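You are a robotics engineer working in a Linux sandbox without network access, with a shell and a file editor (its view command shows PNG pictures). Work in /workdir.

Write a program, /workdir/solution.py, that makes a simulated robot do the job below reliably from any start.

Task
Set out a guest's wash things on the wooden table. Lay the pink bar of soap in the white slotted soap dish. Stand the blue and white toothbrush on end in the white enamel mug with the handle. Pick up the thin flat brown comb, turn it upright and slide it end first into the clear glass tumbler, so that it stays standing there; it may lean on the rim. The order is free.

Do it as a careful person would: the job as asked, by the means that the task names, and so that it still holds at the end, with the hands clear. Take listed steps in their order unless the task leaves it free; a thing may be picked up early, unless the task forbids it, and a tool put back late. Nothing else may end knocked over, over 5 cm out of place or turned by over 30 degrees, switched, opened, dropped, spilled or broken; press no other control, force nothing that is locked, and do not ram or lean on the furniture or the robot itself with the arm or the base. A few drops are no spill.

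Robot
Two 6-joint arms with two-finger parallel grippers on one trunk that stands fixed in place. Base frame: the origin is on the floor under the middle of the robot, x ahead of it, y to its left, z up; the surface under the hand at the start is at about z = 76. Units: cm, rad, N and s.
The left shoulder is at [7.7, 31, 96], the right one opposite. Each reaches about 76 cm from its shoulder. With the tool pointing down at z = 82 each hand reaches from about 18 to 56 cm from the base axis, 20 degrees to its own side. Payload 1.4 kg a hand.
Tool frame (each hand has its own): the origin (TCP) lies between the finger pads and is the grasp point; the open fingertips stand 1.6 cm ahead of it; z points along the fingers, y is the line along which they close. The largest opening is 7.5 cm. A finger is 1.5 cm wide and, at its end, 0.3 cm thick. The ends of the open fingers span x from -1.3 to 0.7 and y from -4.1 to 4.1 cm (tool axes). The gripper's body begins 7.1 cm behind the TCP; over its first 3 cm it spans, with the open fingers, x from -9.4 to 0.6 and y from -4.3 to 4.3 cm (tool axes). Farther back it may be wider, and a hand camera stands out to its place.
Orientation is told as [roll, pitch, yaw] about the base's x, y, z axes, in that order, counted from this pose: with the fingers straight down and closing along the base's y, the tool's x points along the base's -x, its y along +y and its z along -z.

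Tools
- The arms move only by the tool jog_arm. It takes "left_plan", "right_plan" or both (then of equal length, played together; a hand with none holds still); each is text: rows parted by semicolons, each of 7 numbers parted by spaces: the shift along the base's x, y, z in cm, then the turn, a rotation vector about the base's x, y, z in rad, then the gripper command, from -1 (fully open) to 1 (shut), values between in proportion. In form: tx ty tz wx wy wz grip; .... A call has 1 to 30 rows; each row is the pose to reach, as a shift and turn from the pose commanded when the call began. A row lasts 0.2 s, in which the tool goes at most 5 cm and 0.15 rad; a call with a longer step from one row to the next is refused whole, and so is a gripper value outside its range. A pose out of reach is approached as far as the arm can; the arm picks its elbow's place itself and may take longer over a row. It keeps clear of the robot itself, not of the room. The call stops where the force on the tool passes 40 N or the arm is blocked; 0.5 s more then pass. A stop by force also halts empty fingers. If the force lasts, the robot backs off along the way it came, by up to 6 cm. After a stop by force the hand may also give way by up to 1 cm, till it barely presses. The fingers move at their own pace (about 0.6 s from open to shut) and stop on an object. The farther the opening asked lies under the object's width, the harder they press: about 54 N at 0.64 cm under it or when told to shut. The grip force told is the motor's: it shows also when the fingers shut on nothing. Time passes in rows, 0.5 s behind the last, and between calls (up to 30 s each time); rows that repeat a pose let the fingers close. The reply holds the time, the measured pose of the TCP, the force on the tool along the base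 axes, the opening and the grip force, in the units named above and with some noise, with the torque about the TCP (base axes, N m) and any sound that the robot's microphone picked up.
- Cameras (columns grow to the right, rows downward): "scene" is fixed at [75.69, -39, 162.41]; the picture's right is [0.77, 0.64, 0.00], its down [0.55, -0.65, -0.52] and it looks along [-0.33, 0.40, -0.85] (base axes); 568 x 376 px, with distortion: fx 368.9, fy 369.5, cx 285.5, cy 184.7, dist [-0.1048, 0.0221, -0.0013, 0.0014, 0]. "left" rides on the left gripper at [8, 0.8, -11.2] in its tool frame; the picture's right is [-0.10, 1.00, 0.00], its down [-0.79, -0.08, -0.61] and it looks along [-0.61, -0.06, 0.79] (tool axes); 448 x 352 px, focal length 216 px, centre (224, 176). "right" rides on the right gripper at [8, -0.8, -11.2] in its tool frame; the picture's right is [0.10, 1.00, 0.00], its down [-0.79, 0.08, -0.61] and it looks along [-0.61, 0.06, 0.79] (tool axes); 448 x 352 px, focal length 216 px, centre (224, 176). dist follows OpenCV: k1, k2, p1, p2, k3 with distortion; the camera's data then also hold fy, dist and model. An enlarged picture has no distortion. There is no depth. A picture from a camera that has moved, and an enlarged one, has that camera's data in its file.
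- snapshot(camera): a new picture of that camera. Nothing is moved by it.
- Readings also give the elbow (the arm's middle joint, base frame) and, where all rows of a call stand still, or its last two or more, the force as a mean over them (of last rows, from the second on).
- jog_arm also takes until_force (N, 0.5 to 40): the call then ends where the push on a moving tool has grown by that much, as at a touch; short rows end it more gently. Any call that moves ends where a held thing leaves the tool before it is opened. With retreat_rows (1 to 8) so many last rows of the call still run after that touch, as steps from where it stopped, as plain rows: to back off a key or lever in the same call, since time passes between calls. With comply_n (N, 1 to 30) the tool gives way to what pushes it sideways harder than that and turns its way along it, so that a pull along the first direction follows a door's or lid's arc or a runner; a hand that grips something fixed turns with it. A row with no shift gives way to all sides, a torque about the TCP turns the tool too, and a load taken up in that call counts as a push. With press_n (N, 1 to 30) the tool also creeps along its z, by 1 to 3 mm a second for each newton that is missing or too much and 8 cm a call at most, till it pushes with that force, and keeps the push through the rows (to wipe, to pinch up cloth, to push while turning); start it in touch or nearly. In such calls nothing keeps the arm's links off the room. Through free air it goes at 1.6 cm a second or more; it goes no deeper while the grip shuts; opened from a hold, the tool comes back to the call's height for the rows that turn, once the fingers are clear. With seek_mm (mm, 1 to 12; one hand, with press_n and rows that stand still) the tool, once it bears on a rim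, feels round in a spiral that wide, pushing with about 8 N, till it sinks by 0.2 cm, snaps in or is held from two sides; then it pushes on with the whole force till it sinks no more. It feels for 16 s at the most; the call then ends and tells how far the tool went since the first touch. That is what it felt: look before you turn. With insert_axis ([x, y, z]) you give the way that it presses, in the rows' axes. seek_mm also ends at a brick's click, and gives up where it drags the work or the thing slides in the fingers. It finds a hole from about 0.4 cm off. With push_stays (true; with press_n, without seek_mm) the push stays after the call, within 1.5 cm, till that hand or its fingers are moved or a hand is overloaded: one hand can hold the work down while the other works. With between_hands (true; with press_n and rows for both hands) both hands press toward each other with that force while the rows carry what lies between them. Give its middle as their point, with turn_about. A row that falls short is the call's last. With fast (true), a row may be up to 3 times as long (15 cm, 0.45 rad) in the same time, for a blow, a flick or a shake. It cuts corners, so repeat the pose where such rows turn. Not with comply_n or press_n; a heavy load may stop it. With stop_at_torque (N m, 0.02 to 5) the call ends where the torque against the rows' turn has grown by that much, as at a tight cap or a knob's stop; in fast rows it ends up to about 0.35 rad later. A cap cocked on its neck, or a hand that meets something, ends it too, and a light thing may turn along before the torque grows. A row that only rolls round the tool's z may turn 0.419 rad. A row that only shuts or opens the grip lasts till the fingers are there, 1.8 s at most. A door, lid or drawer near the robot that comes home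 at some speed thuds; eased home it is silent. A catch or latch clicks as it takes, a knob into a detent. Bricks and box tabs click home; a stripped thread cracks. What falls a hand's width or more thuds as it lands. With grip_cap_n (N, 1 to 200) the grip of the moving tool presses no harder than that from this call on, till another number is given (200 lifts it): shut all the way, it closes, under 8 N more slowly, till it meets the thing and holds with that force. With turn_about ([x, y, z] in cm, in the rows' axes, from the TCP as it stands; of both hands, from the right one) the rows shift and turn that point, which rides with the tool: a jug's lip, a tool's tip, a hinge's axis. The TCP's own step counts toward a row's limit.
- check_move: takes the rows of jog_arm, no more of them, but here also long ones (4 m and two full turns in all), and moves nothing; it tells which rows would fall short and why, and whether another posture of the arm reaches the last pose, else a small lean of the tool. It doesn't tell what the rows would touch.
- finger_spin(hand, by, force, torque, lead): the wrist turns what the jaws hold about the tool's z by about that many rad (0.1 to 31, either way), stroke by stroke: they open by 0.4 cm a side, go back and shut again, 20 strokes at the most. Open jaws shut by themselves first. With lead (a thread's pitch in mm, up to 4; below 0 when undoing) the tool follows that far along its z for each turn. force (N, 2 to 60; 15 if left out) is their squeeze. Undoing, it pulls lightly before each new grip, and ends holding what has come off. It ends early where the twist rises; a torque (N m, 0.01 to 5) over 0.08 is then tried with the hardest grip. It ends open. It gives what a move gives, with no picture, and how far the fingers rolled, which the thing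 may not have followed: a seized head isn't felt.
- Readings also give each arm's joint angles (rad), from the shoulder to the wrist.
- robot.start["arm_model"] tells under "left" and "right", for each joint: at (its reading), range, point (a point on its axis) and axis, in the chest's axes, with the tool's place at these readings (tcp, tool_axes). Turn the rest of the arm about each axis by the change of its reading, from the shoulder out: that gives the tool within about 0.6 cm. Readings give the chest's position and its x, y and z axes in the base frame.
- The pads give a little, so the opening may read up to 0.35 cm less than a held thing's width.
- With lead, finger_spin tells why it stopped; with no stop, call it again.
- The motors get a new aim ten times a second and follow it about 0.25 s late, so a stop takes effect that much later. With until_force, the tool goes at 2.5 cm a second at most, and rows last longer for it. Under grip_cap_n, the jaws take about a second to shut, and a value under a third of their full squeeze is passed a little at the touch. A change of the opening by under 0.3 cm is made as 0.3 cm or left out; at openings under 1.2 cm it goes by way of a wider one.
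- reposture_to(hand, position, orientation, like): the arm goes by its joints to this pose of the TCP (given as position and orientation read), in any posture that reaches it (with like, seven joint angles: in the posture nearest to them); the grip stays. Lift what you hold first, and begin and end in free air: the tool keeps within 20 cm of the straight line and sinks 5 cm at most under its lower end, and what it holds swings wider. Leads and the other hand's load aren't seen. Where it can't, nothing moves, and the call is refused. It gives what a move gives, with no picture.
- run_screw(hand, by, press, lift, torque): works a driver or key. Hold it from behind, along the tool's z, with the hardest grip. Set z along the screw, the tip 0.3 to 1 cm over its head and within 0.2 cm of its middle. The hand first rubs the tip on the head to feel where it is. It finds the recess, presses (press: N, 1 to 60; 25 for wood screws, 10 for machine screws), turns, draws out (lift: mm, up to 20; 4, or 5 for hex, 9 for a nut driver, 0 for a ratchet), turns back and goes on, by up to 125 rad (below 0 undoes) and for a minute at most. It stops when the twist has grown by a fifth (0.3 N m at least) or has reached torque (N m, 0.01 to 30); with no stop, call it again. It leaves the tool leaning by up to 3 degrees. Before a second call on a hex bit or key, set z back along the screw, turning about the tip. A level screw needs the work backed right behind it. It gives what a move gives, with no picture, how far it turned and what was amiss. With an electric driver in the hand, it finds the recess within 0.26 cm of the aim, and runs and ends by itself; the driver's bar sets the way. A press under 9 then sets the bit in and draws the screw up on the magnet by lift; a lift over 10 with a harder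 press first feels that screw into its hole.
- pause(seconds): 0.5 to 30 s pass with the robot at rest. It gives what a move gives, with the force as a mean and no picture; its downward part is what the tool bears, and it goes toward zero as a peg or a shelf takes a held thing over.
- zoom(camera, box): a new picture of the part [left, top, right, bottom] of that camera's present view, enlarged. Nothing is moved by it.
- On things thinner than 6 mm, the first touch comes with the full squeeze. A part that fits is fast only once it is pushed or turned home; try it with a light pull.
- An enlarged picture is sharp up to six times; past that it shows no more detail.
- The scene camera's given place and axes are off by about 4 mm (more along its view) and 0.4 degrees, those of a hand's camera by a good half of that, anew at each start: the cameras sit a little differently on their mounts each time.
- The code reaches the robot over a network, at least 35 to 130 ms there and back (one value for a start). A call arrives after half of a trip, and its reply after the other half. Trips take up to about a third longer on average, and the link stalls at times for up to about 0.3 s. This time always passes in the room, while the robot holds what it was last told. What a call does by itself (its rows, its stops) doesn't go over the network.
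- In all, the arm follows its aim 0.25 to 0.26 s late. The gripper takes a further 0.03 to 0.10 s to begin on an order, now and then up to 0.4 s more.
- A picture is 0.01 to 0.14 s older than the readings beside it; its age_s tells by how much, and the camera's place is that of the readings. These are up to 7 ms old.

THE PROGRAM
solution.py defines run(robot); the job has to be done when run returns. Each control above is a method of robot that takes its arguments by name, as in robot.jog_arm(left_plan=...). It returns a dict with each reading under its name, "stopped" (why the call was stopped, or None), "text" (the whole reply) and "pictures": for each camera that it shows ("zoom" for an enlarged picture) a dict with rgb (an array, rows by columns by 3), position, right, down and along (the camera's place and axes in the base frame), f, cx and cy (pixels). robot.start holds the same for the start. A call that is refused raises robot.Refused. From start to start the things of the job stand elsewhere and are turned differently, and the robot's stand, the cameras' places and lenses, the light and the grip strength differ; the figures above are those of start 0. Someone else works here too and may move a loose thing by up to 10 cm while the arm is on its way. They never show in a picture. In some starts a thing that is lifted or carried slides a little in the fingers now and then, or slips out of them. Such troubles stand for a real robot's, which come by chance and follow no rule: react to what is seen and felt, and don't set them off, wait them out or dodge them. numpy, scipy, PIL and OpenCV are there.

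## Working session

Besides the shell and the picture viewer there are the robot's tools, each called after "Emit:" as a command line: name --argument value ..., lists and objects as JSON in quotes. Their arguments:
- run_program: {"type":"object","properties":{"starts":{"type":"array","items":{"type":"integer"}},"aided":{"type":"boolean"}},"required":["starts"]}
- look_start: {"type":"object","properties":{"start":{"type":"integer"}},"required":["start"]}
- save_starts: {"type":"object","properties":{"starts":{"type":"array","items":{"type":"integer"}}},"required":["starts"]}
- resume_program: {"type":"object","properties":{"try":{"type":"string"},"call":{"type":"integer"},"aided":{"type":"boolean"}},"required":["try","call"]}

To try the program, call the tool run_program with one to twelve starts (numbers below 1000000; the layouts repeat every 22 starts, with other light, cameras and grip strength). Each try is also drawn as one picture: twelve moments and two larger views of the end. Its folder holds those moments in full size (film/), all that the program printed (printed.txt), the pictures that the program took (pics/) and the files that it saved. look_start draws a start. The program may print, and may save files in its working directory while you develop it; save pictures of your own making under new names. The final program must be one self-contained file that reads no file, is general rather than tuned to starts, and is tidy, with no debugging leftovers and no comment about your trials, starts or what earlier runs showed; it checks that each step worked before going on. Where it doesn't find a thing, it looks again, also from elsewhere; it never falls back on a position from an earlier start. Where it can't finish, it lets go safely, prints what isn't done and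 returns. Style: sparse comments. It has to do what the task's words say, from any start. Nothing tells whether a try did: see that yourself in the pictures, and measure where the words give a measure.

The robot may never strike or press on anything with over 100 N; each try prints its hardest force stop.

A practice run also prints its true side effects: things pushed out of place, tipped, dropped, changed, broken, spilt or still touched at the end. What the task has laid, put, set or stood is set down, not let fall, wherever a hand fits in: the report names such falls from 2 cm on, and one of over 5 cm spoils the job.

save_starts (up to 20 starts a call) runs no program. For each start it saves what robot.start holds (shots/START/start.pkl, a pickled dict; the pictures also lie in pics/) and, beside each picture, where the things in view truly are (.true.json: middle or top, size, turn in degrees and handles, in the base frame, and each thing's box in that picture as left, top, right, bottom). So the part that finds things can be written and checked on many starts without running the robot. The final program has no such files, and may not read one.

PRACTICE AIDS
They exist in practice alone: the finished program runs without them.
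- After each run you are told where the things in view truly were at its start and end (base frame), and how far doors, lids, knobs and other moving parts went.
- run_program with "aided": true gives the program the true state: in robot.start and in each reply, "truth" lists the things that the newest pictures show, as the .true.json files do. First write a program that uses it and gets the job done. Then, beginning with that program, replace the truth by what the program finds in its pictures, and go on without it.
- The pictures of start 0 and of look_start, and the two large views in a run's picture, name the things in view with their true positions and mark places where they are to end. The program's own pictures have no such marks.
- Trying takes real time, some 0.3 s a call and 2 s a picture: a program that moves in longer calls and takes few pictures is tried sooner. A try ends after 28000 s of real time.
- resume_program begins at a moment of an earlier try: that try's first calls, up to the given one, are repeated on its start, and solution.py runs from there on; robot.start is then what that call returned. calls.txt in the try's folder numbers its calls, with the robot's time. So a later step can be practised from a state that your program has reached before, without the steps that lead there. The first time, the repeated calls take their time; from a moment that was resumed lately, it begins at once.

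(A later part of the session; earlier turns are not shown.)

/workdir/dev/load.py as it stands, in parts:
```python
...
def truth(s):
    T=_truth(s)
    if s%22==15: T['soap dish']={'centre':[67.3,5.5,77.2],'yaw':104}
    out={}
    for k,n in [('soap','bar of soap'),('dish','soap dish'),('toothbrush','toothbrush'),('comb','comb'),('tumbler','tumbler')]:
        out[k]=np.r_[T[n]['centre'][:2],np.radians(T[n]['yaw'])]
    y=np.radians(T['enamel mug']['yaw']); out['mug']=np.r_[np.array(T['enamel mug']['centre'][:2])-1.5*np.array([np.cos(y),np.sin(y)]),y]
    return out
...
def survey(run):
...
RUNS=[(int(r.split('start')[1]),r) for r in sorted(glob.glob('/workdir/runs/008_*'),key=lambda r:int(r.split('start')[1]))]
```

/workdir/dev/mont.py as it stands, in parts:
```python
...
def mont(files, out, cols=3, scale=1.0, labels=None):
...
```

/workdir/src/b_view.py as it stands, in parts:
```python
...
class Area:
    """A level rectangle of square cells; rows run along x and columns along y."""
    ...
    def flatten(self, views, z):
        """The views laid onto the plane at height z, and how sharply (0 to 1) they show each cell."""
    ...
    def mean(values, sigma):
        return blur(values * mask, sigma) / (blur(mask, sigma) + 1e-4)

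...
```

```bash
cd /workdir && ls -la . src dev && cat src/a_geom.py src/b_view.py
```

```text
.:
total 40
drwxr-xr-x  8 agent agent 4096 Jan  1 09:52 .
drwxr-xr-x 22 root  root  4096 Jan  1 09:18 ..
drwxr-xr-x  2 agent agent 4096 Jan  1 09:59 dev
drwxr-xr-x  2 agent agent 4096 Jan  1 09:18 pics
drwxr-xr-x 21 agent agent 4096 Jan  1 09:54 runs
drwxr-xr-x 42 agent agent 4096 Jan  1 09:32 shots
-rw-r--r--  1 agent agent 5264 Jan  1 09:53 solution.py
drwxr-xr-x  2 agent agent 4096 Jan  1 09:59 src
drwxr-xr-x  3 agent agent 4096 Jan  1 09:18 start0

dev:
total 9280
drwxr-xr-x 2 agent agent    4096 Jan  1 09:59 .
drwxr-xr-x 8 agent agent    4096 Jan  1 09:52 ..
-rw-r--r-- 1 agent agent    3932 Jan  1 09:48 base.py
-rw-r--r-- 1 agent agent    1258 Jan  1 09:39 e1.py
-rw-r--r-- 1 agent agent    1202 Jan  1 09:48 e2.py
-rw-r--r-- 1 agent agent    1332 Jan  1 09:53 e3.py
-rw-r--r-- 1 agent agent    1366 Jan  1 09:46 fit.py
-rw-r--r-- 1 agent agent    1394 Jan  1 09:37 kin.py
-rw-r--r-- 1 agent agent    2201 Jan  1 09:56 load.py
-rw-r--r-- 1 agent agent 3526214 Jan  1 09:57 m.png
-rw-r--r-- 1 agent agent 3918212 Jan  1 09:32 m0.png
-rw-r--r-- 1 agent agent 1977586 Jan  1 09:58 m1.png
-rw-r--r-- 1 agent agent     750 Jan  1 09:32 mont.py
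-rw-r--r-- 1 agent agent    5744 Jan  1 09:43 reg.py
-rw-r--r-- 1 agent agent    1509 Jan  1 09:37 t1.py
-rw-r--r-- 1 agent agent    1125 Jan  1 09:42 t2.py
-rw-r--r-- 1 agent agent    1088 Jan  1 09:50 t3.py
-rw-r--r-- 1 agent agent     425 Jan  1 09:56 t4.py
-rw-r--r-- 1 agent agent     823 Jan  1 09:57 t5.py
-rw-r--r-- 1 agent agent    1007 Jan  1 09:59 t6.py
-rw-r--r-- 1 agent agent     775 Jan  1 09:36 zero.py

src:
total 40
drwxr-xr-x 2 agent agent  4096 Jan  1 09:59 .
drwxr-xr-x 8 agent agent  4096 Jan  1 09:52 ..
-rw-r--r-- 1 agent agent  6383 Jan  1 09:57 a_geom.py
-rw-r--r-- 1 agent agent 11615 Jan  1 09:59 b_view.py
-rw-r--r-- 1 agent agent  9029 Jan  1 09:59 c_find.py
"""Lay the soap in its dish, stand the toothbrush in the mug and the comb in the tumbler.

The scene camera maps the table. Hand pictures are matched to the wood grain of that map, which
calibrates the arms. Lengths are in cm, poses are 4 x 4 matrices in the frame of the map.
"""
import cv2
import numpy as np
from scipy import ndimage, optimize
from scipy.spatial.transform import Rotation

TABLE = 76.0
SIDES = {"left": 1.0, "right": -1.0}
UP = np.array([0.0, 0.0, 1.0])
DOWN = np.diag([-1.0, 1.0, -1.0, 1.0])
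FULL_GAP = 7.5

JOINT_LOW = np.array([-2.583, -1.536, 0.035, -1.536, 0.035, -2.059])
JOINT_HIGH = np.array([3.019, 2.059, 3.054, 1.536, 3.107, 2.059])
UPPER_ARM, FOREARM, ELBOW_BEND, WRIST_LINK = 26.4, np.hypot(24.5, 6.0), np.arctan2(6.0, 24.5), 7.4
WRIST_TO_TCP = np.array([4.4, 0.0, 16.63])
FINGER_TIP = np.array([[0.6, 0.0, 1.55], [-0.7, 0.0, 1.55]])


class Trouble(Exception):
    """A step did not work out."""


# ---------------------------------------------------------------- geometry

def pose(position=(0.0, 0.0, 0.0), rotation=np.eye(3)):
    position, rotation = np.asarray(position, float), np.asarray(rotation, float)
    out = np.zeros(np.broadcast_shapes(position.shape[:-1], rotation.shape[:-2]) + (4, 4))
    out[..., :3, :3], out[..., :3, 3], out[..., 3, 3] = rotation, position, 1.0
    return out


def shift(x=0.0, y=0.0, z=0.0):
    return pose(np.stack(np.broadcast_arrays(x, y, z), -1))


def turn(axis, angle):
    angle = np.asarray(angle, float)
    vectors = angle.reshape(-1, 1) * np.eye(3)["xyz".index(axis)]
    return pose(rotation=Rotation.from_rotvec(vectors).as_matrix().reshape(angle.shape + (3, 3)))


def inverse(t):
    r = np.swapaxes(t[..., :3, :3], -1, -2)
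    return pose(-(r @ t[..., :3, 3:])[..., 0], r)


def apply(t, points):
    return points @ np.swapaxes(t[..., :3, :3], -1, -2) + t[..., None, :3, 3]


def from_vector(v):
    return pose(v[..., :3], Rotation.from_rotvec(v[..., 3:]).as_matrix())


def difference(a, b):
    """Shift and turn, about the fixed axes, that lead from pose b to pose a."""
    r = a[..., :3, :3] @ np.swapaxes(b[..., :3, :3], -1, -2)
    return np.concatenate([a[..., :3, 3] - b[..., :3, 3], Rotation.from_matrix(r).as_rotvec()], -1)


def displaced(t, v):
    return pose(t[:3, 3] + v[..., :3], Rotation.from_rotvec(v[..., 3:]).as_matrix() @ t[:3, :3])


def between(a, b, count):
    return displaced(a, np.linspace(0, 1, count + 1)[1:, None] * difference(b, a))


def grid(*axes):
    return np.stack(np.meshgrid(*axes, indexing="ij"), -1).reshape(-1, len(axes)).astype(float)


def norm(v):
    return np.linalg.norm(v, axis=-1)


# ---------------------------------------------------------------- kinematics

def chain(side, q):
    """Tool pose and the balls (centres, radii) that cover the links."""
    sin, cos = (lambda a: np.sin(a)[..., None]), (lambda a: np.cos(a)[..., None])
    swing, bend, roll = -side * q[..., 0], side * (q[..., 4] - np.pi / 2), -side * q[..., 5]
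    out = cos(swing) * [1, 0, 0] + sin(swing) * [0, 1, 0]
    across = np.cross(UP, out)
    slope = q[..., 1] + q[..., 2]
    pitch = slope - np.pi / 2 + q[..., 3]
    shoulder = np.array([6.0, 30.0 * side, 96.0]) + 2.0 * out
    elbow = shoulder + UPPER_ARM * (sin(q[..., 1]) * out + cos(q[..., 1]) * UP)
    wrist = elbow + FOREARM * (sin(slope - ELBOW_BEND) * out + cos(slope - ELBOW_BEND) * UP)
    link, inward = cos(pitch) * out - sin(pitch) * UP, -sin(pitch) * out - cos(pitch) * UP
    centre = wrist + WRIST_LINK * link
    z = cos(bend) * link + sin(bend) * across
    x = cos(roll) * inward + sin(roll) * np.cross(z, inward)
    rotation = np.stack([x, np.cross(z, x), z], -1)
    knee = wrist - 21.0 * (sin(slope) * out + cos(slope) * UP)
    balls = [(shoulder - 7.0 * UP - 2.0 * out, 4.5)]
    balls += [(shoulder + (elbow - shoulder) * t, 4.6) for t in np.linspace(0, 1, 6)]
    balls += [(knee + (wrist - knee) * t, 4.3) for t in np.linspace(0, 1, 6)]
    balls += [(centre - 4.5 * inward, 4.3), (centre, 3.7), (centre + 3.5 * z, 3.2), (centre + 6.5 * z, 3.2)]
    return (pose(centre + rotation @ WRIST_TO_TCP, rotation),
            np.stack([b[0] for b in balls], -2), np.array([b[1] for b in balls]))


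def solve(side, tool):
    """Joint angles for a tool pose, and the room (rad) that is left to the nearest limit."""
    x, y, z = (tool[..., :3, i] for i in range(3))
    centre = tool[..., :3, 3] - tool[..., :3, :3] @ WRIST_TO_TCP - [6.0, 30.0 * side, 96.0]
    swing = np.arctan2(centre[..., 1], centre[..., 0])
    c, s = np.cos(swing), np.sin(swing)
    pitch = np.arctan2(-z[..., 2], z[..., 0] * c + z[..., 1] * s)
    bend = np.arcsin(np.clip(z[..., 1] * c - z[..., 0] * s, -1, 1))
    reach = norm(centre[..., :2]) - 2.0 - WRIST_LINK * np.cos(pitch)
    rise = centre[..., 2] + WRIST_LINK * np.sin(pitch)
    fold = np.arccos(np.clip((reach ** 2 + rise ** 2 - UPPER_ARM ** 2 - FOREARM ** 2)
                             / (2 * UPPER_ARM * FOREARM), -1, 1))
    lift = np.arctan2(reach, rise) - np.arctan2(FOREARM * np.sin(fold), UPPER_ARM + FOREARM * np.cos(fold))
    inward = np.stack([-np.sin(pitch) * c, -np.sin(pitch) * s, -np.cos(pitch)], -1)
    roll = np.arctan2(-(inward * y).sum(-1), (inward * x).sum(-1))
    q = np.stack([-side * swing, lift, fold + ELBOW_BEND, pitch - lift - fold - ELBOW_BEND + np.pi / 2,
                  np.pi / 2 + side * bend, -side * roll], -1)
    room = np.minimum(q - JOINT_LOW, JOINT_HIGH - q).min(-1)
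    return q, np.minimum(room, 0.6 * (fold - 0.2))


def hand_balls(gap):
    """Balls (centres, radii) in the tool frame that cover the fingers, the gripper and its camera."""
    finger = [(0.3, 1.15, 0.35), (-0.4, 1.15, 0.35), (0.2, 0.2, 0.45), (-1.1, 0.2, 0.45), (0.1, -1.0, 0.55),
              (-1.0, -1.0, 0.55), (-2.1, -1.0, 0.55), (-0.1, -2.4, 0.8), (-1.6, -2.4, 0.8), (-3.1, -2.4, 0.8),
              (-0.4, -4.2, 1.15), (-2.4, -4.2, 1.15), (-4.4, -4.2, 1.15), (-0.4, -6.2, 1.6), (-3.0, -6.2, 1.6),
              (-5.6, -6.0, 1.6), (-8.2, -6.7, 1.6)]
    balls = [(x, s * (gap / 2 + 0.8 * r - 0.12), z, r) for x, z, r in finger for s in (-1, 1)]
    balls += [(x, y, -8.2, 1.7) for x in (-8.2, -5.7, -3.1, -0.6) for y in (-3.3, -1.1, 1.1, 3.3)]
    balls += [(8.7, 0.0, -12.1, 2.2), (5.4, 0.0, -12.3, 1.4), (2.7, 0.0, -12.3, 1.4), (0.0, 0.0, -12.3, 1.4)]
    balls = np.array(balls)
    return balls[:, :3], balls[:, 3]


# ---------------------------------------------------------------- pictures

def blur(image, sigma):
    return cv2.GaussianBlur(image, (0, 0), sigma)


def disc(size):
    return cv2.getStructuringElement(cv2.MORPH_ELLIPSE, (size, size))


def ramp(value, low, high):
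    return np.clip((value - low) / (high - low), 0.0, 1.0)


def wood_mask(rgb):
    r, g, b = cv2.split(blur(rgb, 1.2) + 2.0)
    hue = (g - b) / np.maximum(r - b, 1.0)
    return ((r - b) / r > 0.25) & (hue > 0.28) & (hue < 0.78) & (r > 25)


def grain_of(rgb):
    """Log brightness, with a good part of the white glare taken out."""
    return np.log(np.maximum(rgb @ np.float32([0.6, 0.4, -0.5]), 0.0) + 8.0)


class View:
    """A picture, the pose of its camera and the pixels that the robot does not hide."""

    def __init__(self, picture):
        self.rgb = np.asarray(picture["rgb"], np.float32)
        axes = np.stack([picture["right"], picture["down"], picture["along"]], 1)
        self.camera = pose(picture["position"], Rotation.from_matrix(axes).as_matrix())
        self.focal = np.array([picture["f"], picture.get("fy", picture["f"])])
        self.centre = np.array([picture["cx"], picture["cy"]]) - 0.5
        self.radial = picture.get("dist", (0.0, 0.0))[:2]
        self.size = np.array(self.rgb.shape[1::-1])
        self.clear = np.ones(self.rgb.shape[:2], np.float32)

    def project(self, points):
        d = (points - self.camera[:3, 3]) @ self.camera[:3, :3]
        xy = d[..., :2] / np.maximum(d[..., 2:], 1e-2)
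        if any(self.radial):
            r2 = np.minimum((xy ** 2).sum(-1, keepdims=True), 1.5)
            xy = xy * (1 + self.radial[0] * r2 + self.radial[1] * r2 ** 2)
        return np.where(d[..., 2:] > 0.5, np.clip(self.centre + self.focal * xy, -9e3, 9e3), -9e3), d[..., 2]

    def sample(self, image, points):
        uv = self.project(points)[0].astype(np.float32)
        return cv2.remap(image, uv, None, cv2.INTER_LINEAR)

    def hide(self, centres, radii):
        d = (centres - self.camera[:3, 3]) @ self.camera[:3, :3]
        ahead = (norm(d) > radii + 1.5) & (d[:, 2] > 0)
        rays = self.rays(2)
        reach = (rays / norm(rays)[..., None]) @ d[ahead].T.astype(np.float32)
        hidden = (reach > np.sqrt(norm(d[ahead]) ** 2 - (1.08 * radii[ahead]) ** 2)).any(-1)
        hidden = cv2.dilate(hidden.astype(np.uint8), disc(3))
        self.clear *= 1 - cv2.resize(hidden, tuple(self.size), interpolation=cv2.INTER_NEAREST)

    def rays(self, step, pad=0):
        u, v = np.meshgrid(*[(np.arange(-pad, n // step + pad) + 0.5) * step - 0.5 for n in self.size])
        return np.dstack([(u - self.centre[0]) / self.focal[0], (v - self.centre[1]) / self.focal[1],
                          np.ones_like(u)]).astype(np.float32)


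class Area:
    """A level rectangle of square cells; rows run along x and columns along y."""

    def __init__(self, low, high, cell):
        self.low, self.cell = np.array(low, float), cell
        self.shape = tuple(np.ceil((np.array(high) - self.low) / cell).astype(int))

    def points(self, z):
        xy = np.stack(np.indices(self.shape), -1) * self.cell + self.low
        return np.dstack([xy, np.full(self.shape, z)])

    def pixels(self, points):
        return ((points[..., :2] - self.low) / self.cell)[..., ::-1].astype(np.float32)

    def flatten(self, views, z):
        """The views laid onto the plane at height z, and how sharply (0 to 1) they show each cell."""
        total, weight, sharp = np.zeros(self.shape + (3,), np.float32), *np.zeros((2,) + self.shape, np.float32)
        row, column = np.indices(self.shape, np.float32)
        for view in views:
            plane = inverse(view.camera)[:3] @ [[0, self.cell, self.low[0]], [self.cell, 0, self.low[1]],
                                                [0, 0, z], [0, 0, 1]]
            lens = np.array([[view.focal[0], 0, view.centre[0]], [0, view.focal[1], view.centre[1]], [0, 0, 1]])
            inner = cv2.distanceTransform(np.pad(view.clear, 1).astype(np.uint8), cv2.DIST_L2, 3)[1:-1, 1:-1]
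            seen = cv2.warpPerspective(np.dstack([view.rgb, ramp(inner, 1, 20)]), lens @ plane, self.shape[::-1],
                                       flags=cv2.INTER_LINEAR | cv2.WARP_INVERSE_MAP)
            a, b, c = plane[2].astype(np.float32)
            depth = a * column + b * row + c
            cover = seen[..., 3] * (depth > 2)
            detail = float(view.focal[0] * max(view.camera[2, 3] - z, 0)) / np.maximum(depth, 2) ** 2
            total += seen[..., :3] * cover[..., None]
            weight += cover
            sharp = np.maximum(sharp, ramp(detail, 1.5, 5.5) * (cover > 0.02))
        return total / np.maximum(weight, 1e-6)[..., None], sharp


WORK_LOW, WORK_HIGH = (8.0, -62.0), (90.0, 60.0)


# ---------------------------------------------------------------- camera pose from the wood grain

def band_pass(image, mask, fine, coarse):
    mask = mask.astype(np.float32)

    def mean(values, sigma):
        return blur(values * mask, sigma) / (blur(mask, sigma) + 1e-4)

    detail = (mean(image, fine) - mean(image, coarse)) * mask
    power = mean(detail ** 2, 2 * coarse)
    return detail / np.sqrt(power + 0.5 * (power * mask).sum() / (mask.sum() + 1) + 1e-9)


def shrink(image, mask, step):
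    size = (image.shape[1] // step, image.shape[0] // step)
    weight = cv2.resize(mask, size, interpolation=cv2.INTER_AREA)
    return cv2.resize(image * mask, size, interpolation=cv2.INTER_AREA) / np.maximum(weight, 1e-3), weight > 0.7


def bare_wood(rgb, seen, size):
    mask = cv2.morphologyEx((wood_mask(rgb) & seen).astype(np.uint8), cv2.MORPH_OPEN, disc(2 * size - 1))
    return cv2.erode(mask, disc(size)).astype(np.float32)


class GrainMap:
    def __init__(self, views):
        self.area = Area(WORK_LOW, WORK_HIGH, 0.1)
        rgb, seen = self.area.flatten(views, TABLE)
        mask = bare_wood(rgb, seen > 0, 5)
        layers = np.dstack([grain_of(rgb) * mask, mask])
        self.levels = {step: blur(layers, 0.75 * step) for step in (1, 2, 4)}

    def render(self, camera, rays, step):
        d = rays @ camera[:3, :3].T.astype(np.float32)
        depth = (TABLE - camera[2, 3]) / np.minimum(d[..., 2], -0.05)
        seen = cv2.remap(self.levels[step], self.area.pixels(camera[:3, 3] + depth[..., None] * d), None,
                         cv2.INTER_LINEAR)
        return seen[..., 0] / np.maximum(seen[..., 1], 1e-3), (seen[..., 1] > 0.7) & (d[..., 2] < -0.3), depth

    def align(self, view, grain, mask, camera, step, rounds):
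        """Gauss-Newton steps on the camera's pose; gives the pose, the match and its uncertainty."""
        image, mask = shrink(grain, mask, step)
        rays, fine = view.rays(step), {4: 0.9, 2: 1.0, 1: 1.2}[step]
        prior = np.diag(1 / np.array([1.5, 1.5, 1.5, 0.07, 0.07, 0.07]) ** 2)
        for _ in range(rounds):
            model, covered, depth = self.render(camera, rays, step)
            both = mask & covered
            use = cv2.erode(both.astype(np.uint8), disc(3), borderValue=0) > 0
            if use.sum() * step ** 2 < 5000:
                return camera, 0.0, np.inf
            seen, model = (band_pass(i, both, fine, 4 * fine) for i in (image, model))
            gy, gx = (g[use] * view.focal[0] / step for g in np.gradient(model))
            ray, seen, model = rays[use], seen[use], model[use]
            match = float(seen @ model / np.sqrt((seen @ seen) * (model @ model) + 1e-9))
            normal = np.stack([gx, gy, -gx * ray[:, 0] - gy * ray[:, 1]], 1) * max(match, 0.5)
            jacobian = np.hstack([normal / depth[use][:, None], np.cross(ray, normal)]).astype(float)
            error = seen - model * max(match, 0.5)
            weight = 1 / (1 + error ** 2)
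            weight /= np.mean(weight * error ** 2) * 12 * fine ** 2
            moved = difference(inverse(view.camera) @ camera, np.eye(4))
            hessian = (jacobian.T * weight) @ jacobian + prior
            change = 1.3 * np.linalg.solve(hessian, (jacobian.T * weight) @ error - prior @ moved)
            camera = camera @ from_vector(change)
            if norm(change[:3]) < 0.006 * step and norm(change[3:]) < 0.0003 * step:
                break
        return camera, match, np.sqrt(np.trace(np.linalg.inv(hessian)[:3, :3]))

    def register(self, view, span):
        """The real pose of a camera that is turned by up to span degrees from view.camera, or None."""
        grain, mask = grain_of(view.rgb), bare_wood(view.rgb, view.clear > 0, 3)
        image, used = shrink(grain, mask, 4)
        image, pad = band_pass(image, used, 0.9, 3.5), 24
        used[::2, 1::2] = used[1::2, ::2] = False
        if used.sum() < 200:
            return None
        model, covered, _ = self.render(view.camera, view.rays(4, pad), 4)
        model = np.dstack([band_pass(model, covered, 0.9, 3.5), covered.astype(np.float32)])
        tilts = np.arange(-span, span + 0.1)
        turns = np.radians(grid(tilts, tilts, 1.75 * np.arange(-(span // 2.5), span // 2.5 + 0.1)))
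        rays, seen, scores = view.rays(4)[used], image[used], []
        for part in np.array_split(turns, len(turns) // 400 + 1):
            d = rays @ Rotation.from_rotvec(-part).as_matrix().astype(np.float32)
            uv = d[..., :2] / d[..., 2:] * view.focal / 4 + (view.centre + 0.5) / 4 + pad - 0.5
            value, cover = cv2.split(cv2.remap(model, uv.astype(np.float32), None, cv2.INTER_LINEAR))
            scores.append(value @ seen * np.sqrt(cover.mean(1) / ((value ** 2).sum(1) * (cover @ seen ** 2) + 1e-6)))
        scores, found = np.concatenate(scores), []
        for _ in range(4):
            best = turns[np.argmax(scores)]
            found.append(self.align(view, grain, mask, view.camera @ from_vector(np.r_[0, 0, 0, best]), 4, 12))
            scores[norm(turns - best) < 0.05] = -1
        camera = max(found, key=lambda f: f[1])[0]
        for step, rounds in ((2, 12), (1, 6)):
            camera, match, spread = self.align(view, grain, mask, camera, step, rounds)
        return camera if match > 0.42 and spread < 0.25 else None


class Calibration:
    """Joint offsets, the map's offset from the base frame and the hand camera's mounting error."""

    SPREAD = np.repeat([0.012, 0.045, 0.7, 0.01, 0.17, 0.004], 3)
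    NOISE = np.repeat([0.12, 0.005], 3)

    def __init__(self, side):
        self.side, self.samples = side, []
        self.set(np.zeros(18))

    def set(self, values):
        middle = shift(40.0, 0.0, TABLE)
        self.values, self.offsets = values, values[:6]
        self.frame = middle @ from_vector(values[6:12]) @ inverse(middle)
        self.mount = from_vector(values[12:])

    def tool(self, q):
        return self.frame @ chain(self.side, q + self.offsets)[0]

    def joints(self, tool):
        q, room = solve(self.side, inverse(self.frame) @ tool)
        q = q - self.offsets
        return q, np.minimum(room, np.minimum(q - JOINT_LOW, JOINT_HIGH - q).min(-1))

    def add(self, q, seen):
        """Refit with one more tool pose as seen by the hand camera; the newest counts most."""
        self.samples.append((q, seen))
        angles, poses = (np.array(column) for column in zip(*self.samples))
        weight = np.r_[np.ones(len(angles) - 1), 2.5][:, None]

        def misfit(values):
            self.set(values)
            error = difference(poses, self.tool(angles) @ self.mount) / self.NOISE
            return np.r_[(weight * error / (1 + (error / 3) ** 2) ** 0.25).ravel(), values / self.SPREAD]

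        self.set(optimize.least_squares(misfit, self.values, x_scale=self.SPREAD).x)
```

```bash
cd /workdir && cat src/c_find.py dev/load.py dev/t6.py dev/base.py dev/e3.py dev/mont.py; ls runs
```

```text
# ---------------------------------------------------------------- finding things

SOAP = np.array([8.7, 5.7, 3.0])
DISH = np.array([12.5, 9.0, 2.4])
COMB = np.array([17.5, 4.0, 0.4])
BRUSH_LENGTH, BRUSH_AXIS = 19.0, 0.5
DISH_RIBS = 1.0
WOOD = np.float32([1.0, 0.735, 0.42])


class Look:
    """Views from one camera at one moment, with the gains that give the wood its usual colour."""

    def __init__(self, views, gains=None):
        self.views, self.gains = views, gains
        if gains is None:
            wood = np.concatenate([v.rgb[wood_mask(v.rgb) & (v.clear > 0)][::7] for v in views])
            colour = np.median(wood, 0) if len(wood) > 300 else 125 * WOOD
            self.gains = np.clip(WOOD * colour[0] / colour, 0.9, 1.1) / colour[0]


class Cues(dict):
    """Soft colour classes, edges and thin dark lines of a picture, each made when first asked for."""

    def __init__(self, rgb):
        super().__init__()
        self.rgb = blur(rgb, 0.8) + 0.02

    def __missing__(self, name):
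        r, g, b = cv2.split(self.rgb)
        warmth, hue = (r - b) / r, (g - b) / np.maximum(r - b, 0.02)
        if name == "pink":
            value = ramp((b - g) / r, -0.1, -0.02) * ramp((r - g) / r, 0.1, 0.18) * ramp(g / r, 0.42, 0.52)
        elif name == "white":
            value = ramp(warmth, 0.3, 0.17) * ramp(g, 0.45, 0.7) * ramp(abs(g - r) / r, 0.22, 0.12)
        elif name == "blue":
            value = ramp((b - r) / b, 0.05, 0.28) * ramp((b - g) / b, 0.05, 0.18) * ramp(b, 0.12, 0.25)
        elif name == "brown":
            value = ramp(warmth, 0.53, 0.42) * ramp(warmth, 0.06, 0.16) * ramp(r, 1.15, 0.9) * ramp(hue, 0.85, 0.65)
        elif name == "wood":
            value = ramp(warmth + 0.25 * ramp(r, 0.8, 1.2), 0.38, 0.52) * ramp(abs(hue - 0.55), 0.3, 0.2)
        else:
            kind, part = name.rsplit(" ", 1)
            a, c, floor = self.slopes(kind, r, g, b)
            size = np.hypot(a, c) + floor
            self[kind + " 0"], self[kind + " 1"] = a / size, c / size
            return self[name]
        self[name] = value
        return value

    @staticmethod
    def slopes(kind, r, g, b):
        if kind == "line":
            level = blur(np.log(r + g), 0.8)
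            xx, yy, xy = (cv2.Sobel(level, -1, *order, scale=0.25) for order in ((0, 2), (2, 0), (1, 1)))
            return xx - yy, 2 * xy, 0.012
        level = {"pale edge": lambda: -np.log(b), "dull edge": lambda: np.log(np.maximum(r - b, 0) + 0.08),
                 "pink edge": lambda: (2 * g - r - b) / r}[kind]()
        return *(cv2.Sobel(blur(level, 0.8), -1, *order, scale=0.125) for order in ((0, 1), (1, 0))), 0.03


def outline(length, width, corner, count=72):
    """Evenly spread points on a rounded rectangle, and their outward normals."""
    angles = np.concatenate([np.linspace(k, k + 1, 12) for k in range(4)] + [[4]]) * np.pi / 2
    signs = np.repeat([(1, 1), (-1, 1), (-1, -1), (1, -1), (1, 1)], [12, 12, 12, 12, 1], 0)
    dense = signs * [length / 2 - corner, width / 2 - corner] + corner * np.c_[np.cos(angles), np.sin(angles)]
    way = np.r_[0, np.cumsum(norm(np.diff(dense, axis=0)))]
    at = (np.arange(count) + 0.5) * way[-1] / count
    angles = np.interp(at, way, angles)
    return np.c_[np.interp(at, way, dense[:, 0]), np.interp(at, way, dense[:, 1])], np.c_[np.cos(angles), np.sin(angles)]


def patch(x0, x1, half_width):
    return grid(np.linspace(x0, x1, int((x1 - x0) / 0.45) + 2), np.linspace(-half_width, half_width, int(half_width / 0.3) + 2))


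def circle(radius):
    return outline(2 * radius, 2 * radius, radius)


class Pattern:
    """What a thing looks like in the plane at its height: colour regions, and an edge or line round it."""

    def __init__(self, height, period, least, regions, contour=None):
        self.z, self.period, self.least = TABLE + height, period, least
        self.regions, self.contour = regions, contour

    def cue_names(self):
        names = {region[0] for region in self.regions}
        return names | ({self.contour[0] + " 0", self.contour[0] + " 1"} if self.contour else set())

    def probes(self, yaw, with_contour=True):
        """(cue, points, weights) for the thing turned by yaw."""
        spin = np.array([[np.cos(yaw), np.sin(yaw)], [-np.sin(yaw), np.cos(yaw)]])
        out = [(cue, points @ spin, np.full(len(points), weight / len(points))) for cue, points, weight in self.regions]
        if self.contour and with_contour:
            kind, (points, normals), weight = self.contour
            angle = (np.arctan2(normals[:, 1], normals[:, 0]) + yaw) * (2 if kind == "line" else 1)
            out += [(f"{kind} {i}", points @ spin, part(angle) * weight / len(points))
                    for i, part in enumerate((np.cos, np.sin))]
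        return out


def brush_pattern():
    beside = np.r_[patch(-9, 9, 0) + [0, 1.5], patch(-9, 9, 0) - [0, 1.5]]
    return Pattern(0.6, 2 * np.pi, 0.5, [
        ("blue", patch(-6.8, -0.4, 0.35), 0.6), ("white", np.r_[patch(-9.1, -7.6, 0.2), patch(0.5, 9, 0.1)], 0.4),
        ("blue", np.r_[beside, patch(-9.5, -7.6, 0.2), patch(0.5, 4, 0.1)], -0.8), ("white", beside, -0.3)])


PATTERNS = {
    "soap": Pattern(1.6, np.pi, 0.5, [("pink", patch(-3.5, 3.5, 2.1), 0.8), ("pink", outline(11.5, 8.5, 3.5)[0], -0.8)],
                    ("pink edge", outline(8.8, 5.8, 2.0), 0.3)),
    "dish": Pattern(DISH[2], np.pi, 0.55, [("white", patch(-5, 5, 3.3), 0.5), ("white", outline(15.5, 12, 4)[0], -0.5)],
                    ("pale edge", outline(12.5, 9.0, 2.4), 0.7)),
    "toothbrush": brush_pattern(),
    "comb": Pattern(0.3, np.pi, 0.45, [("brown", patch(-8.2, 8.2, 1.5), 0.5), ("brown", outline(19.3, 5.8, 1)[0], -0.5)],
                    ("dull edge", outline(17.5, 3.9, 0.4), 0.7)),
    "mug": Pattern(7.9, 0, 0.5, [("white", np.r_[circle(3.6)[0], circle(3.0)[0]], 0.2), ("wood", circle(3.2)[0], -0.6),
                                 ("blue", circle(4.15)[0], 0.3)], ("line", circle(4.15), 0.9)),
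    "tumbler": Pattern(9.1, 0, 0.36, [("white", circle(3.2)[0], -0.6), ("blue", circle(3.8)[0], -0.3)],
                       ("line", circle(3.8), 1.0)),
}


def evidence(pattern, looks, area):
    """The pattern's cues in its plane, averaged over the looks."""
    maps, total = dict.fromkeys(pattern.cue_names(), 0.0), 0.0
    for look in looks:
        rgb, sharp = area.flatten(look.views, pattern.z)
        cues, weight = Cues(rgb * look.gains), cv2.erode(sharp, disc(5))
        maps = {name: value + cues[name] * weight for name, value in maps.items()}
        total = total + weight
    return {name: value / np.maximum(total, 0.5) for name, value in maps.items()}, total


def candidates(pattern, maps, area, count):
    """The best places (x, y, yaw) of a search over the whole area."""
    step = 3 if pattern.period else 1
    cell, yaws = area.cell * step, np.arange(0, pattern.period or 0.1, 0.105)
    small = {name: blur(value, 0.4 * step)[::step, ::step].copy() for name, value in maps.items()}
    half, scores = int((11.0 if pattern.period else 5.0) / cell), []
    for yaw in yaws:
        kernels = {}
        for cue, points, weights in pattern.probes(yaw, step == 1):
            index = np.round(points / cell).astype(int) + half
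            np.add.at(kernels.setdefault(cue, np.zeros((2 * half + 1,) * 2, np.float32)), tuple(index.T), weights)
        scores.append(sum(cv2.filter2D(small[cue], -1, k, borderType=cv2.BORDER_CONSTANT) for cue, k in kernels.items()))
    best, which, out = np.max(scores, 0), np.argmax(scores, 0), []
    for _ in range(count):
        row, column = np.unravel_index(np.argmax(best), best.shape)
        out.append(np.r_[area.low + cell * np.array([row, column]), yaws[which[row, column]]])
        cv2.circle(best, (int(column), int(row)), int(1.5 / cell), -9.0, -1)
    return out


def polish(pattern, maps, area, place):
    """Climb to the best score near a place."""
    for size in (0.25, 0.25, 0.1, 0.04):
        steps = grid(*[np.arange(-4, 5) * size] * 2)
        yaws = place[2] + (np.arange(-4, 5) * size / 7 if pattern.period else np.zeros(1))
        scores = np.array([sum(cv2.remap(maps[cue], area.pixels(points + (place[:2] + steps)[:, None]), None,
                                         cv2.INTER_LINEAR) @ weights for cue, points, weights in pattern.probes(yaw))
                           for yaw in yaws]) - 0.005 * norm(steps)
        i, j = np.unravel_index(np.argmax(scores), scores.shape)
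        place = np.r_[place[:2] + steps[j], yaws[i]]
    return float(scores[i, j]), place


def search(name, looks, near=None, radius=20.0):
    """Score and place (x, y, yaw) of the best match for a thing that lies or stands on the table."""
    pattern = PATTERNS[name]
    area = Area(WORK_LOW, WORK_HIGH, 0.15) if near is None else Area(near[:2] - radius, near[:2] + radius, 0.15)
    maps = evidence(pattern, looks, area)[0]
    return max((polish(pattern, maps, area, place) for place in candidates(pattern, maps, area, 4)),
               key=lambda found: found[0])

import sys,glob,pickle,time,os
sys.path.insert(0,'/workdir/dev')
exec(''.join(open(f).read() for f in sorted(glob.glob('/workdir/src/*.py'))))
from kin import truth as _truth
from mont import mont
np.set_printoptions(precision=2,suppress=True,linewidth=200)
def truth(s):
    T=_truth(s)
    if s%22==15: T['soap dish']={'centre':[67.3,5.5,77.2],'yaw':104}
    out={}
    for k,n in [('soap','bar of soap'),('dish','soap dish'),('toothbrush','toothbrush'),('comb','comb'),('tumbler','tumbler')]:
        out[k]=np.r_[T[n]['centre'][:2],np.radians(T[n]['yaw'])]
    y=np.radians(T['enamel mug']['yaw']); out['mug']=np.r_[np.array(T['enamel mug']['centre'][:2])-1.5*np.array([np.cos(y),np.sin(y)]),y]
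    return out
def rd(r,h):
    return pose(r[h+'_position'],Rotation.from_euler('xyz',r[h+'_orientation']).as_matrix())@DOWN
def hide_robot(v,r,cal):
    for h in SIDES:
        q=solve(SIDES[h],rd(r,h))[0]
        t,c,rad=chain(SIDES[h],q+cal[h].offsets); hc,hr=hand_balls(r[h+'_finger_gap'])
        v.hide(apply(cal[h].frame,np.r_[c,apply(t,hc)]),np.r_[rad,hr])
def survey(run):
    if os.path.exists(run+'/sv.pkl'): 
        o=pickle.load(open(run+'/sv.pkl','rb'))
    else: o=None
    d=pickle.load(open(run+'/data.pkl','rb'))
    cal={h:Calibration(SIDES[h]) for h in SIDES}
    tiles=[View(t) for t in d['tiles']]
    for v in tiles: hide_robot(v,d['parked'],cal)
    hands=[]; cams=[]
    if o is None: M=GrainMap(tiles)
    for k,(h,c,r,p) in enumerate(d['shots']):
        v=View(p); t=rd(r,h); q=solve(SIDES[h],t)[0]; rel=inverse(t)@v.camera
        v.camera=cal[h].tool(q)@cal[h].mount@rel; pred=v.camera
        hide_robot(v,r,cal)
        cam=M.register(v,11 if len(cal[h].samples)<1 else 5) if o is None else o[k]
        cams.append(cam)
        if cam is None: print(run,k,'FAIL'); continue
        if o is None: print(h[0],difference(cam@inverse(rel),pred@inverse(rel))*[1,1,1,57,57,57],end=' ' if k%4<3 else '\n')
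        cal[h].add(q,cam@inverse(rel)); v.camera=cam; hands.append(v)
    pickle.dump(cams,open(run+'/sv.pkl','wb'))
    return tiles,hands,cal
RUNS=[(int(r.split('start')[1]),r) for r in sorted(glob.glob('/workdir/runs/008_*'),key=lambda r:int(r.split('start')[1]))]
exec(open('/workdir/dev/load.py').read())
def second(name,looks,place):
    p=PATTERNS[name]; area=Area(WORK_LOW,WORK_HIGH,0.15); maps=evidence(p,looks,area)[0]
    r=[polish(p,maps,area,c) for c in candidates(p,maps,area,14)]
    good=[x for x in r if norm(x[1][:2]-place[:2])<2.5]; bad=[x for x in r if norm(x[1][:2]-place[:2])>(2.5 if p.period==0 else 8)]
    return max(good,key=lambda x:x[0]) if good else (0,place*np.nan), max(bad,key=lambda x:x[0]) if bad else (0,place*0)
names=sys.argv[1:] or list(PATTERNS)
for s,run in RUNS:
    if s==11: continue
    tiles,hands,cal=survey(run); T=truth(s)
    sc=[Look(tiles)]; hl=[Look([v]) for v in hands]
    for n in names:
        o='%2d %-7s'%(s,n[:7]); t0=time.time()
        for lk in (sc,hl):
            g,b=second(n,lk,T[n]); e=g[1]-T[n]; per=PATTERNS[n].period or 1e-9
            o+=' | %.2f d=%5.2f %5.2f %5.1f  other %.2f (%3.0f,%3.0f)'%(g[0],e[0],e[1],np.degrees((e[2]+per/2)%per-per/2),b[0],*b[1][:2])
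        print(o,'%.1f'%(time.time()-t0))
import numpy as np, pickle, time, cv2
from scipy.spatial.transform import Rotation as Rot
SIDE={'left':1.0,'right':-1.0}
LO=np.array([-2.583,-1.536,0.035,-1.536,0.035,-2.059]); HI=np.array([3.019,2.059,3.054,1.536,3.107,2.059])
L1,L2,BEND,L3=26.4,np.hypot(24.5,6),np.arctan2(6,24.5),7.4
OFF=np.array([4.4,0,16.63])
DOWN=np.diag([-1.,1,-1])
def ik(h,p,R):
    s=SIDE[h]
    W=p-R@OFF-np.array([6,30*s,96])
    a=np.arctan2(W[...,1],W[...,0]); c,n=np.cos(a),np.sin(a)
    z=R[...,:,2]; y=R[...,:,1]; x=R[...,:,0]
    zr=z[...,0]*c+z[...,1]*n; zt=-z[...,0]*n+z[...,1]*c
    pit=np.arctan2(-z[...,2],zr); b=np.arcsin(np.clip(zt,-1,1))
    r=np.hypot(W[...,0],W[...,1])-2-L3*np.cos(pit); v=W[...,2]+L3*np.sin(pit)
    d=np.hypot(r,v)
    e=np.arccos(np.clip((d*d-L1*L1-L2*L2)/(2*L1*L2),-1,1))
    q2=np.arctan2(r,v)-np.arctan2(L2*np.sin(e),L1+L2*np.cos(e))
    q3=e+BEND; q4=pit-q2-(q3-np.pi/2)
    x0=np.stack([-np.sin(pit)*c,-np.sin(pit)*n,-np.cos(pit)],-1)
    roll=np.arctan2(-(x0*y).sum(-1),(x0*x).sum(-1))
    q=np.stack([-s*a,q2,q3,q4,np.pi/2+s*b,-s*roll],-1)
    return q,L1+L2-d
def fk(h,q):
    s=SIDE[h]; q=np.asarray(q,float)
    a=-s*q[...,0]; b=s*(q[...,4]-np.pi/2); roll=-s*q[...,5]
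    er=np.stack([np.cos(a),np.sin(a),0*a],-1); et=np.stack([-np.sin(a),np.cos(a),0*a],-1); ez=np.array([0,0,1.])
    S=np.sin; C=np.cos; N=lambda v:v[...,None]
    sh=np.array([6,30*s,96])+2*er
    el=sh+L1*(N(S(q[...,1]))*er+N(C(q[...,1]))*ez)
    t=q[...,1]+q[...,2]-BEND
    wr=el+L2*(N(S(t))*er+N(C(t))*ez)
    pit=q[...,1]+q[...,2]-np.pi/2+q[...,3]
    l=N(C(pit))*er-N(S(pit))*ez; x0=-N(S(pit))*er-N(C(pit))*ez
    W=wr+L3*l
    z=N(C(b))*l+N(S(b))*et; y0=np.cross(z,x0)
    x=N(C(roll))*x0+N(S(roll))*y0
    R=np.stack([x,np.cross(z,x),z],-1)
    return W+R@OFF,R
def proj(p,X):
    d=np.array(X,float)-p['position']; w=d@p['along']; x=d@p['right']/w; y=d@p['down']/w
    if 'dist' in p:
        k1,k2,p1,p2,_=p['dist']; r2=x*x+y*y; k=1+k1*r2+k2*r2*r2
        x,y=x*k+2*p1*x*y+p2*(r2+2*x*x),y*k+p1*(r2+2*y*y)+2*p2*x*y
    return np.stack([p['cx']+p['f']*x,p['cy']+p.get('fy',p['f'])*y],-1)
class Rig:
    def __init__(s,robot):
        s.robot=robot; s.last=robot.start; s.grip={'left':-1,'right':-1}; s.log=[]
        s.cmd={h:s.pose(h) for h in SIDE}
    def pose(s,h):
        return np.array(s.last[h+'_position']),Rot.from_euler('xyz',s.last[h+'_orientation']).as_matrix()@DOWN
    def q(s,h): return np.delete(np.array(s.last[h+'_joint angles']),2)
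    def send(s,h,poses,**kw):
        for i in range(0,len(poses),30):
            p0,R0=s.cmd[h]
            rows=';'.join(' '.join('%.4f'%v for v in [*(p-p0),*Rot.from_matrix(R@R0.T).as_rotvec(),s.grip[h]]) for p,R in poses[i:i+30])
            s.last=s.robot.jog_arm(**{h+'_plan':rows},**kw)
            s.cmd[h]=poses[i:i+30][-1]
            if s.last['stopped']: print('STOP',s.last['stopped']); break
        return s.last
    def joint(s,h,q1,hold=1):
        q0=ik(h,*s.cmd[h])[0]; n=2
        while True:
            P,R=fk(h,q0+(q1-q0)*np.linspace(0,1,n)[:,None])
            if np.linalg.norm(np.diff(P,axis=0),axis=1).max()<4 and Rot.from_matrix(R[1:]@R[:-1].transpose(0,2,1)).magnitude().max()<0.13: break
            n+=1
        L=list(zip(P[1:],R[1:]))
        return s.send(h,L+[L[-1]]*hold)
    def line(s,h,p,R,step=3,hold=1,**kw):
        p0,R0=s.cmd[h]; w=Rot.from_matrix(R@R0.T).as_rotvec()
        n=int(max(np.linalg.norm(p-p0)/step,np.linalg.norm(w)/0.12))+1
        L=[(p0+(p-p0)*t,Rot.from_rotvec(w*t).as_matrix()@R0) for t in np.arange(1,n+1)/n]
        return s.send(h,L+[L[-1]]*hold,**kw)
    def snap(s,c):
        r=s.robot.snapshot(camera=c); s.truth=r.get('truth'); return r['pictures'][c]
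    def zoom(s,box,c='scene'):
        return s.robot.zoom(camera=c,box=[int(v) for v in np.clip(box,0,[568,376,568,376])])['pictures']['zoom']
def tool(yaw,lean=0,roll=0):
    return Rot.from_euler('ZXY',[yaw,roll,-lean],degrees=True).as_matrix()@DOWN
def run(robot):
    g=Rig(robot); out={'start':robot.start,'tiles':[],'shots':[]}
    PARK=np.array([-1.45,-0.15,1.85,1.2,np.pi/2,0])
    for h in SIDE:
        p,R=g.pose(h)
        if p[2]<95: g.line(h,p+[6,0,12],R)
        g.joint(h,PARK)
    sc=g.snap('scene'); out['scene']=sc; out['parked']=g.last
    P=np.array([[x,y,76] for x in np.linspace(12,84,20) for y in np.linspace(-55,50,20)]); uv=proj(sc,P)
    zoom=np.linalg.norm(sc['position']-[45,0,76])/sc['f']/0.11
    w,hh=568/zoom,376/zoom
    lo=np.clip(uv.min(0),0,[568,376]); hi=np.clip(uv.max(0),0,[568,376])
    for y in np.linspace(lo[1],hi[1]-hh,int(np.ceil((hi[1]-lo[1]-hh)/(0.9*hh)))+1):
        for x in np.linspace(lo[0],hi[0]-w,int(np.ceil((hi[0]-lo[0]-w)/(0.9*w)))+1):
            if ((uv>[x,y])&(uv<[x+w,y+hh])).all(1).sum()>3: out['tiles'].append(g.zoom([x,y,x+w,y+hh]))
    for h in SIDE:
        s=SIDE[h]
        for x,y,z,yaw,lean in [(25,22,101,-10,0),(33,12,97,-95,-5),(50,14,98,-20,22),(42,22,97,65,12)]:
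            q,sl=ik(h,np.array([x,y*s,z*1.]),tool(yaw*s,lean))
            assert sl>1 and (q>LO+.05).all() and (q<HI-.05).all(),(x,q,sl)
            g.joint(h,q)
            out['shots'].append((h,g.cmd[h],g.last,g.snap(h)))
        g.joint(h,PARK)
    out['end']=g.snap('scene'); out['truth']=g.truth
    pickle.dump(out,open('data.pkl','wb'))
import sys, cv2, numpy as np
def mont(files, out, cols=3, scale=1.0, labels=None):
    ims=[cv2.imread(f) if isinstance(f,str) else f for f in files]
    h=max(i.shape[0] for i in ims); w=max(i.shape[1] for i in ims)
    rows=(len(ims)+cols-1)//cols
    M=np.zeros((rows*h,cols*w,3),np.uint8)
    for k,i in enumerate(ims):
        r,c=divmod(k,cols); M[r*h:r*h+i.shape[0],c*w:c*w+i.shape[1]]=i
        if labels: cv2.putText(M,str(labels[k]),(c*w+4,r*h+16),0,0.55,(0,255,255),2)
    if scale!=1: M=cv2.resize(M,None,fx=scale,fy=scale,interpolation=cv2.INTER_AREA if scale<1 else cv2.INTER_CUBIC)
    cv2.imwrite(out,M)
if __name__=='__main__':
    mont(sys.argv[3:],sys.argv[1],int(sys.argv[2]),labels=[f.split('/')[-1][:-4] for f in sys.argv[3:]])
003_start0
004_start0
005_start0
005_start14
005_start20
006_start20
007_start20
008_start1
008_start10
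008_start11
008_start12
008_start15
008_start16
008_start17
008_start19
008_start3
008_start6
008_start8
008_start9
```

View /workdir/start0/pics/000_scene.png

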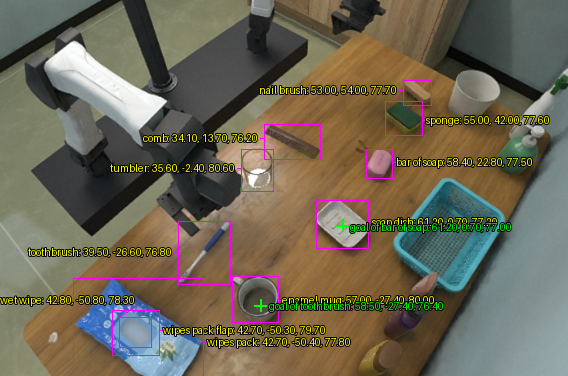

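```bash
cd /workdir && cat > dev/t7.py <<'EOF'
exec(open('/workdir/dev/load.py').read())
ims=[];lab=[]
for s,run in RUNS[:8]:
    tiles,hands,cal=survey(run); T=truth(s)
    for n,z in (('mug',7.9),('tumbler',9.1)):
        area=Area(T[n][:2]-9,T[n][:2]+9,0.08)
        vs=[tiles]+sorted([[v] for v in hands],key=lambda v:-area.flatten(v,76+z)[1].mean())[:2]
        for v in vs:
            ims.append(np.clip(area.flatten(v,76+z)[0][::-1,::-1,::-1],0,255).astype(np.uint8)); lab.append(s)
mont(ims,'dev/m.png',6,1.0,lab)
EOF
python dev/t7.py
```

```text
/workdir/runs/008_start11 7 FAIL
```

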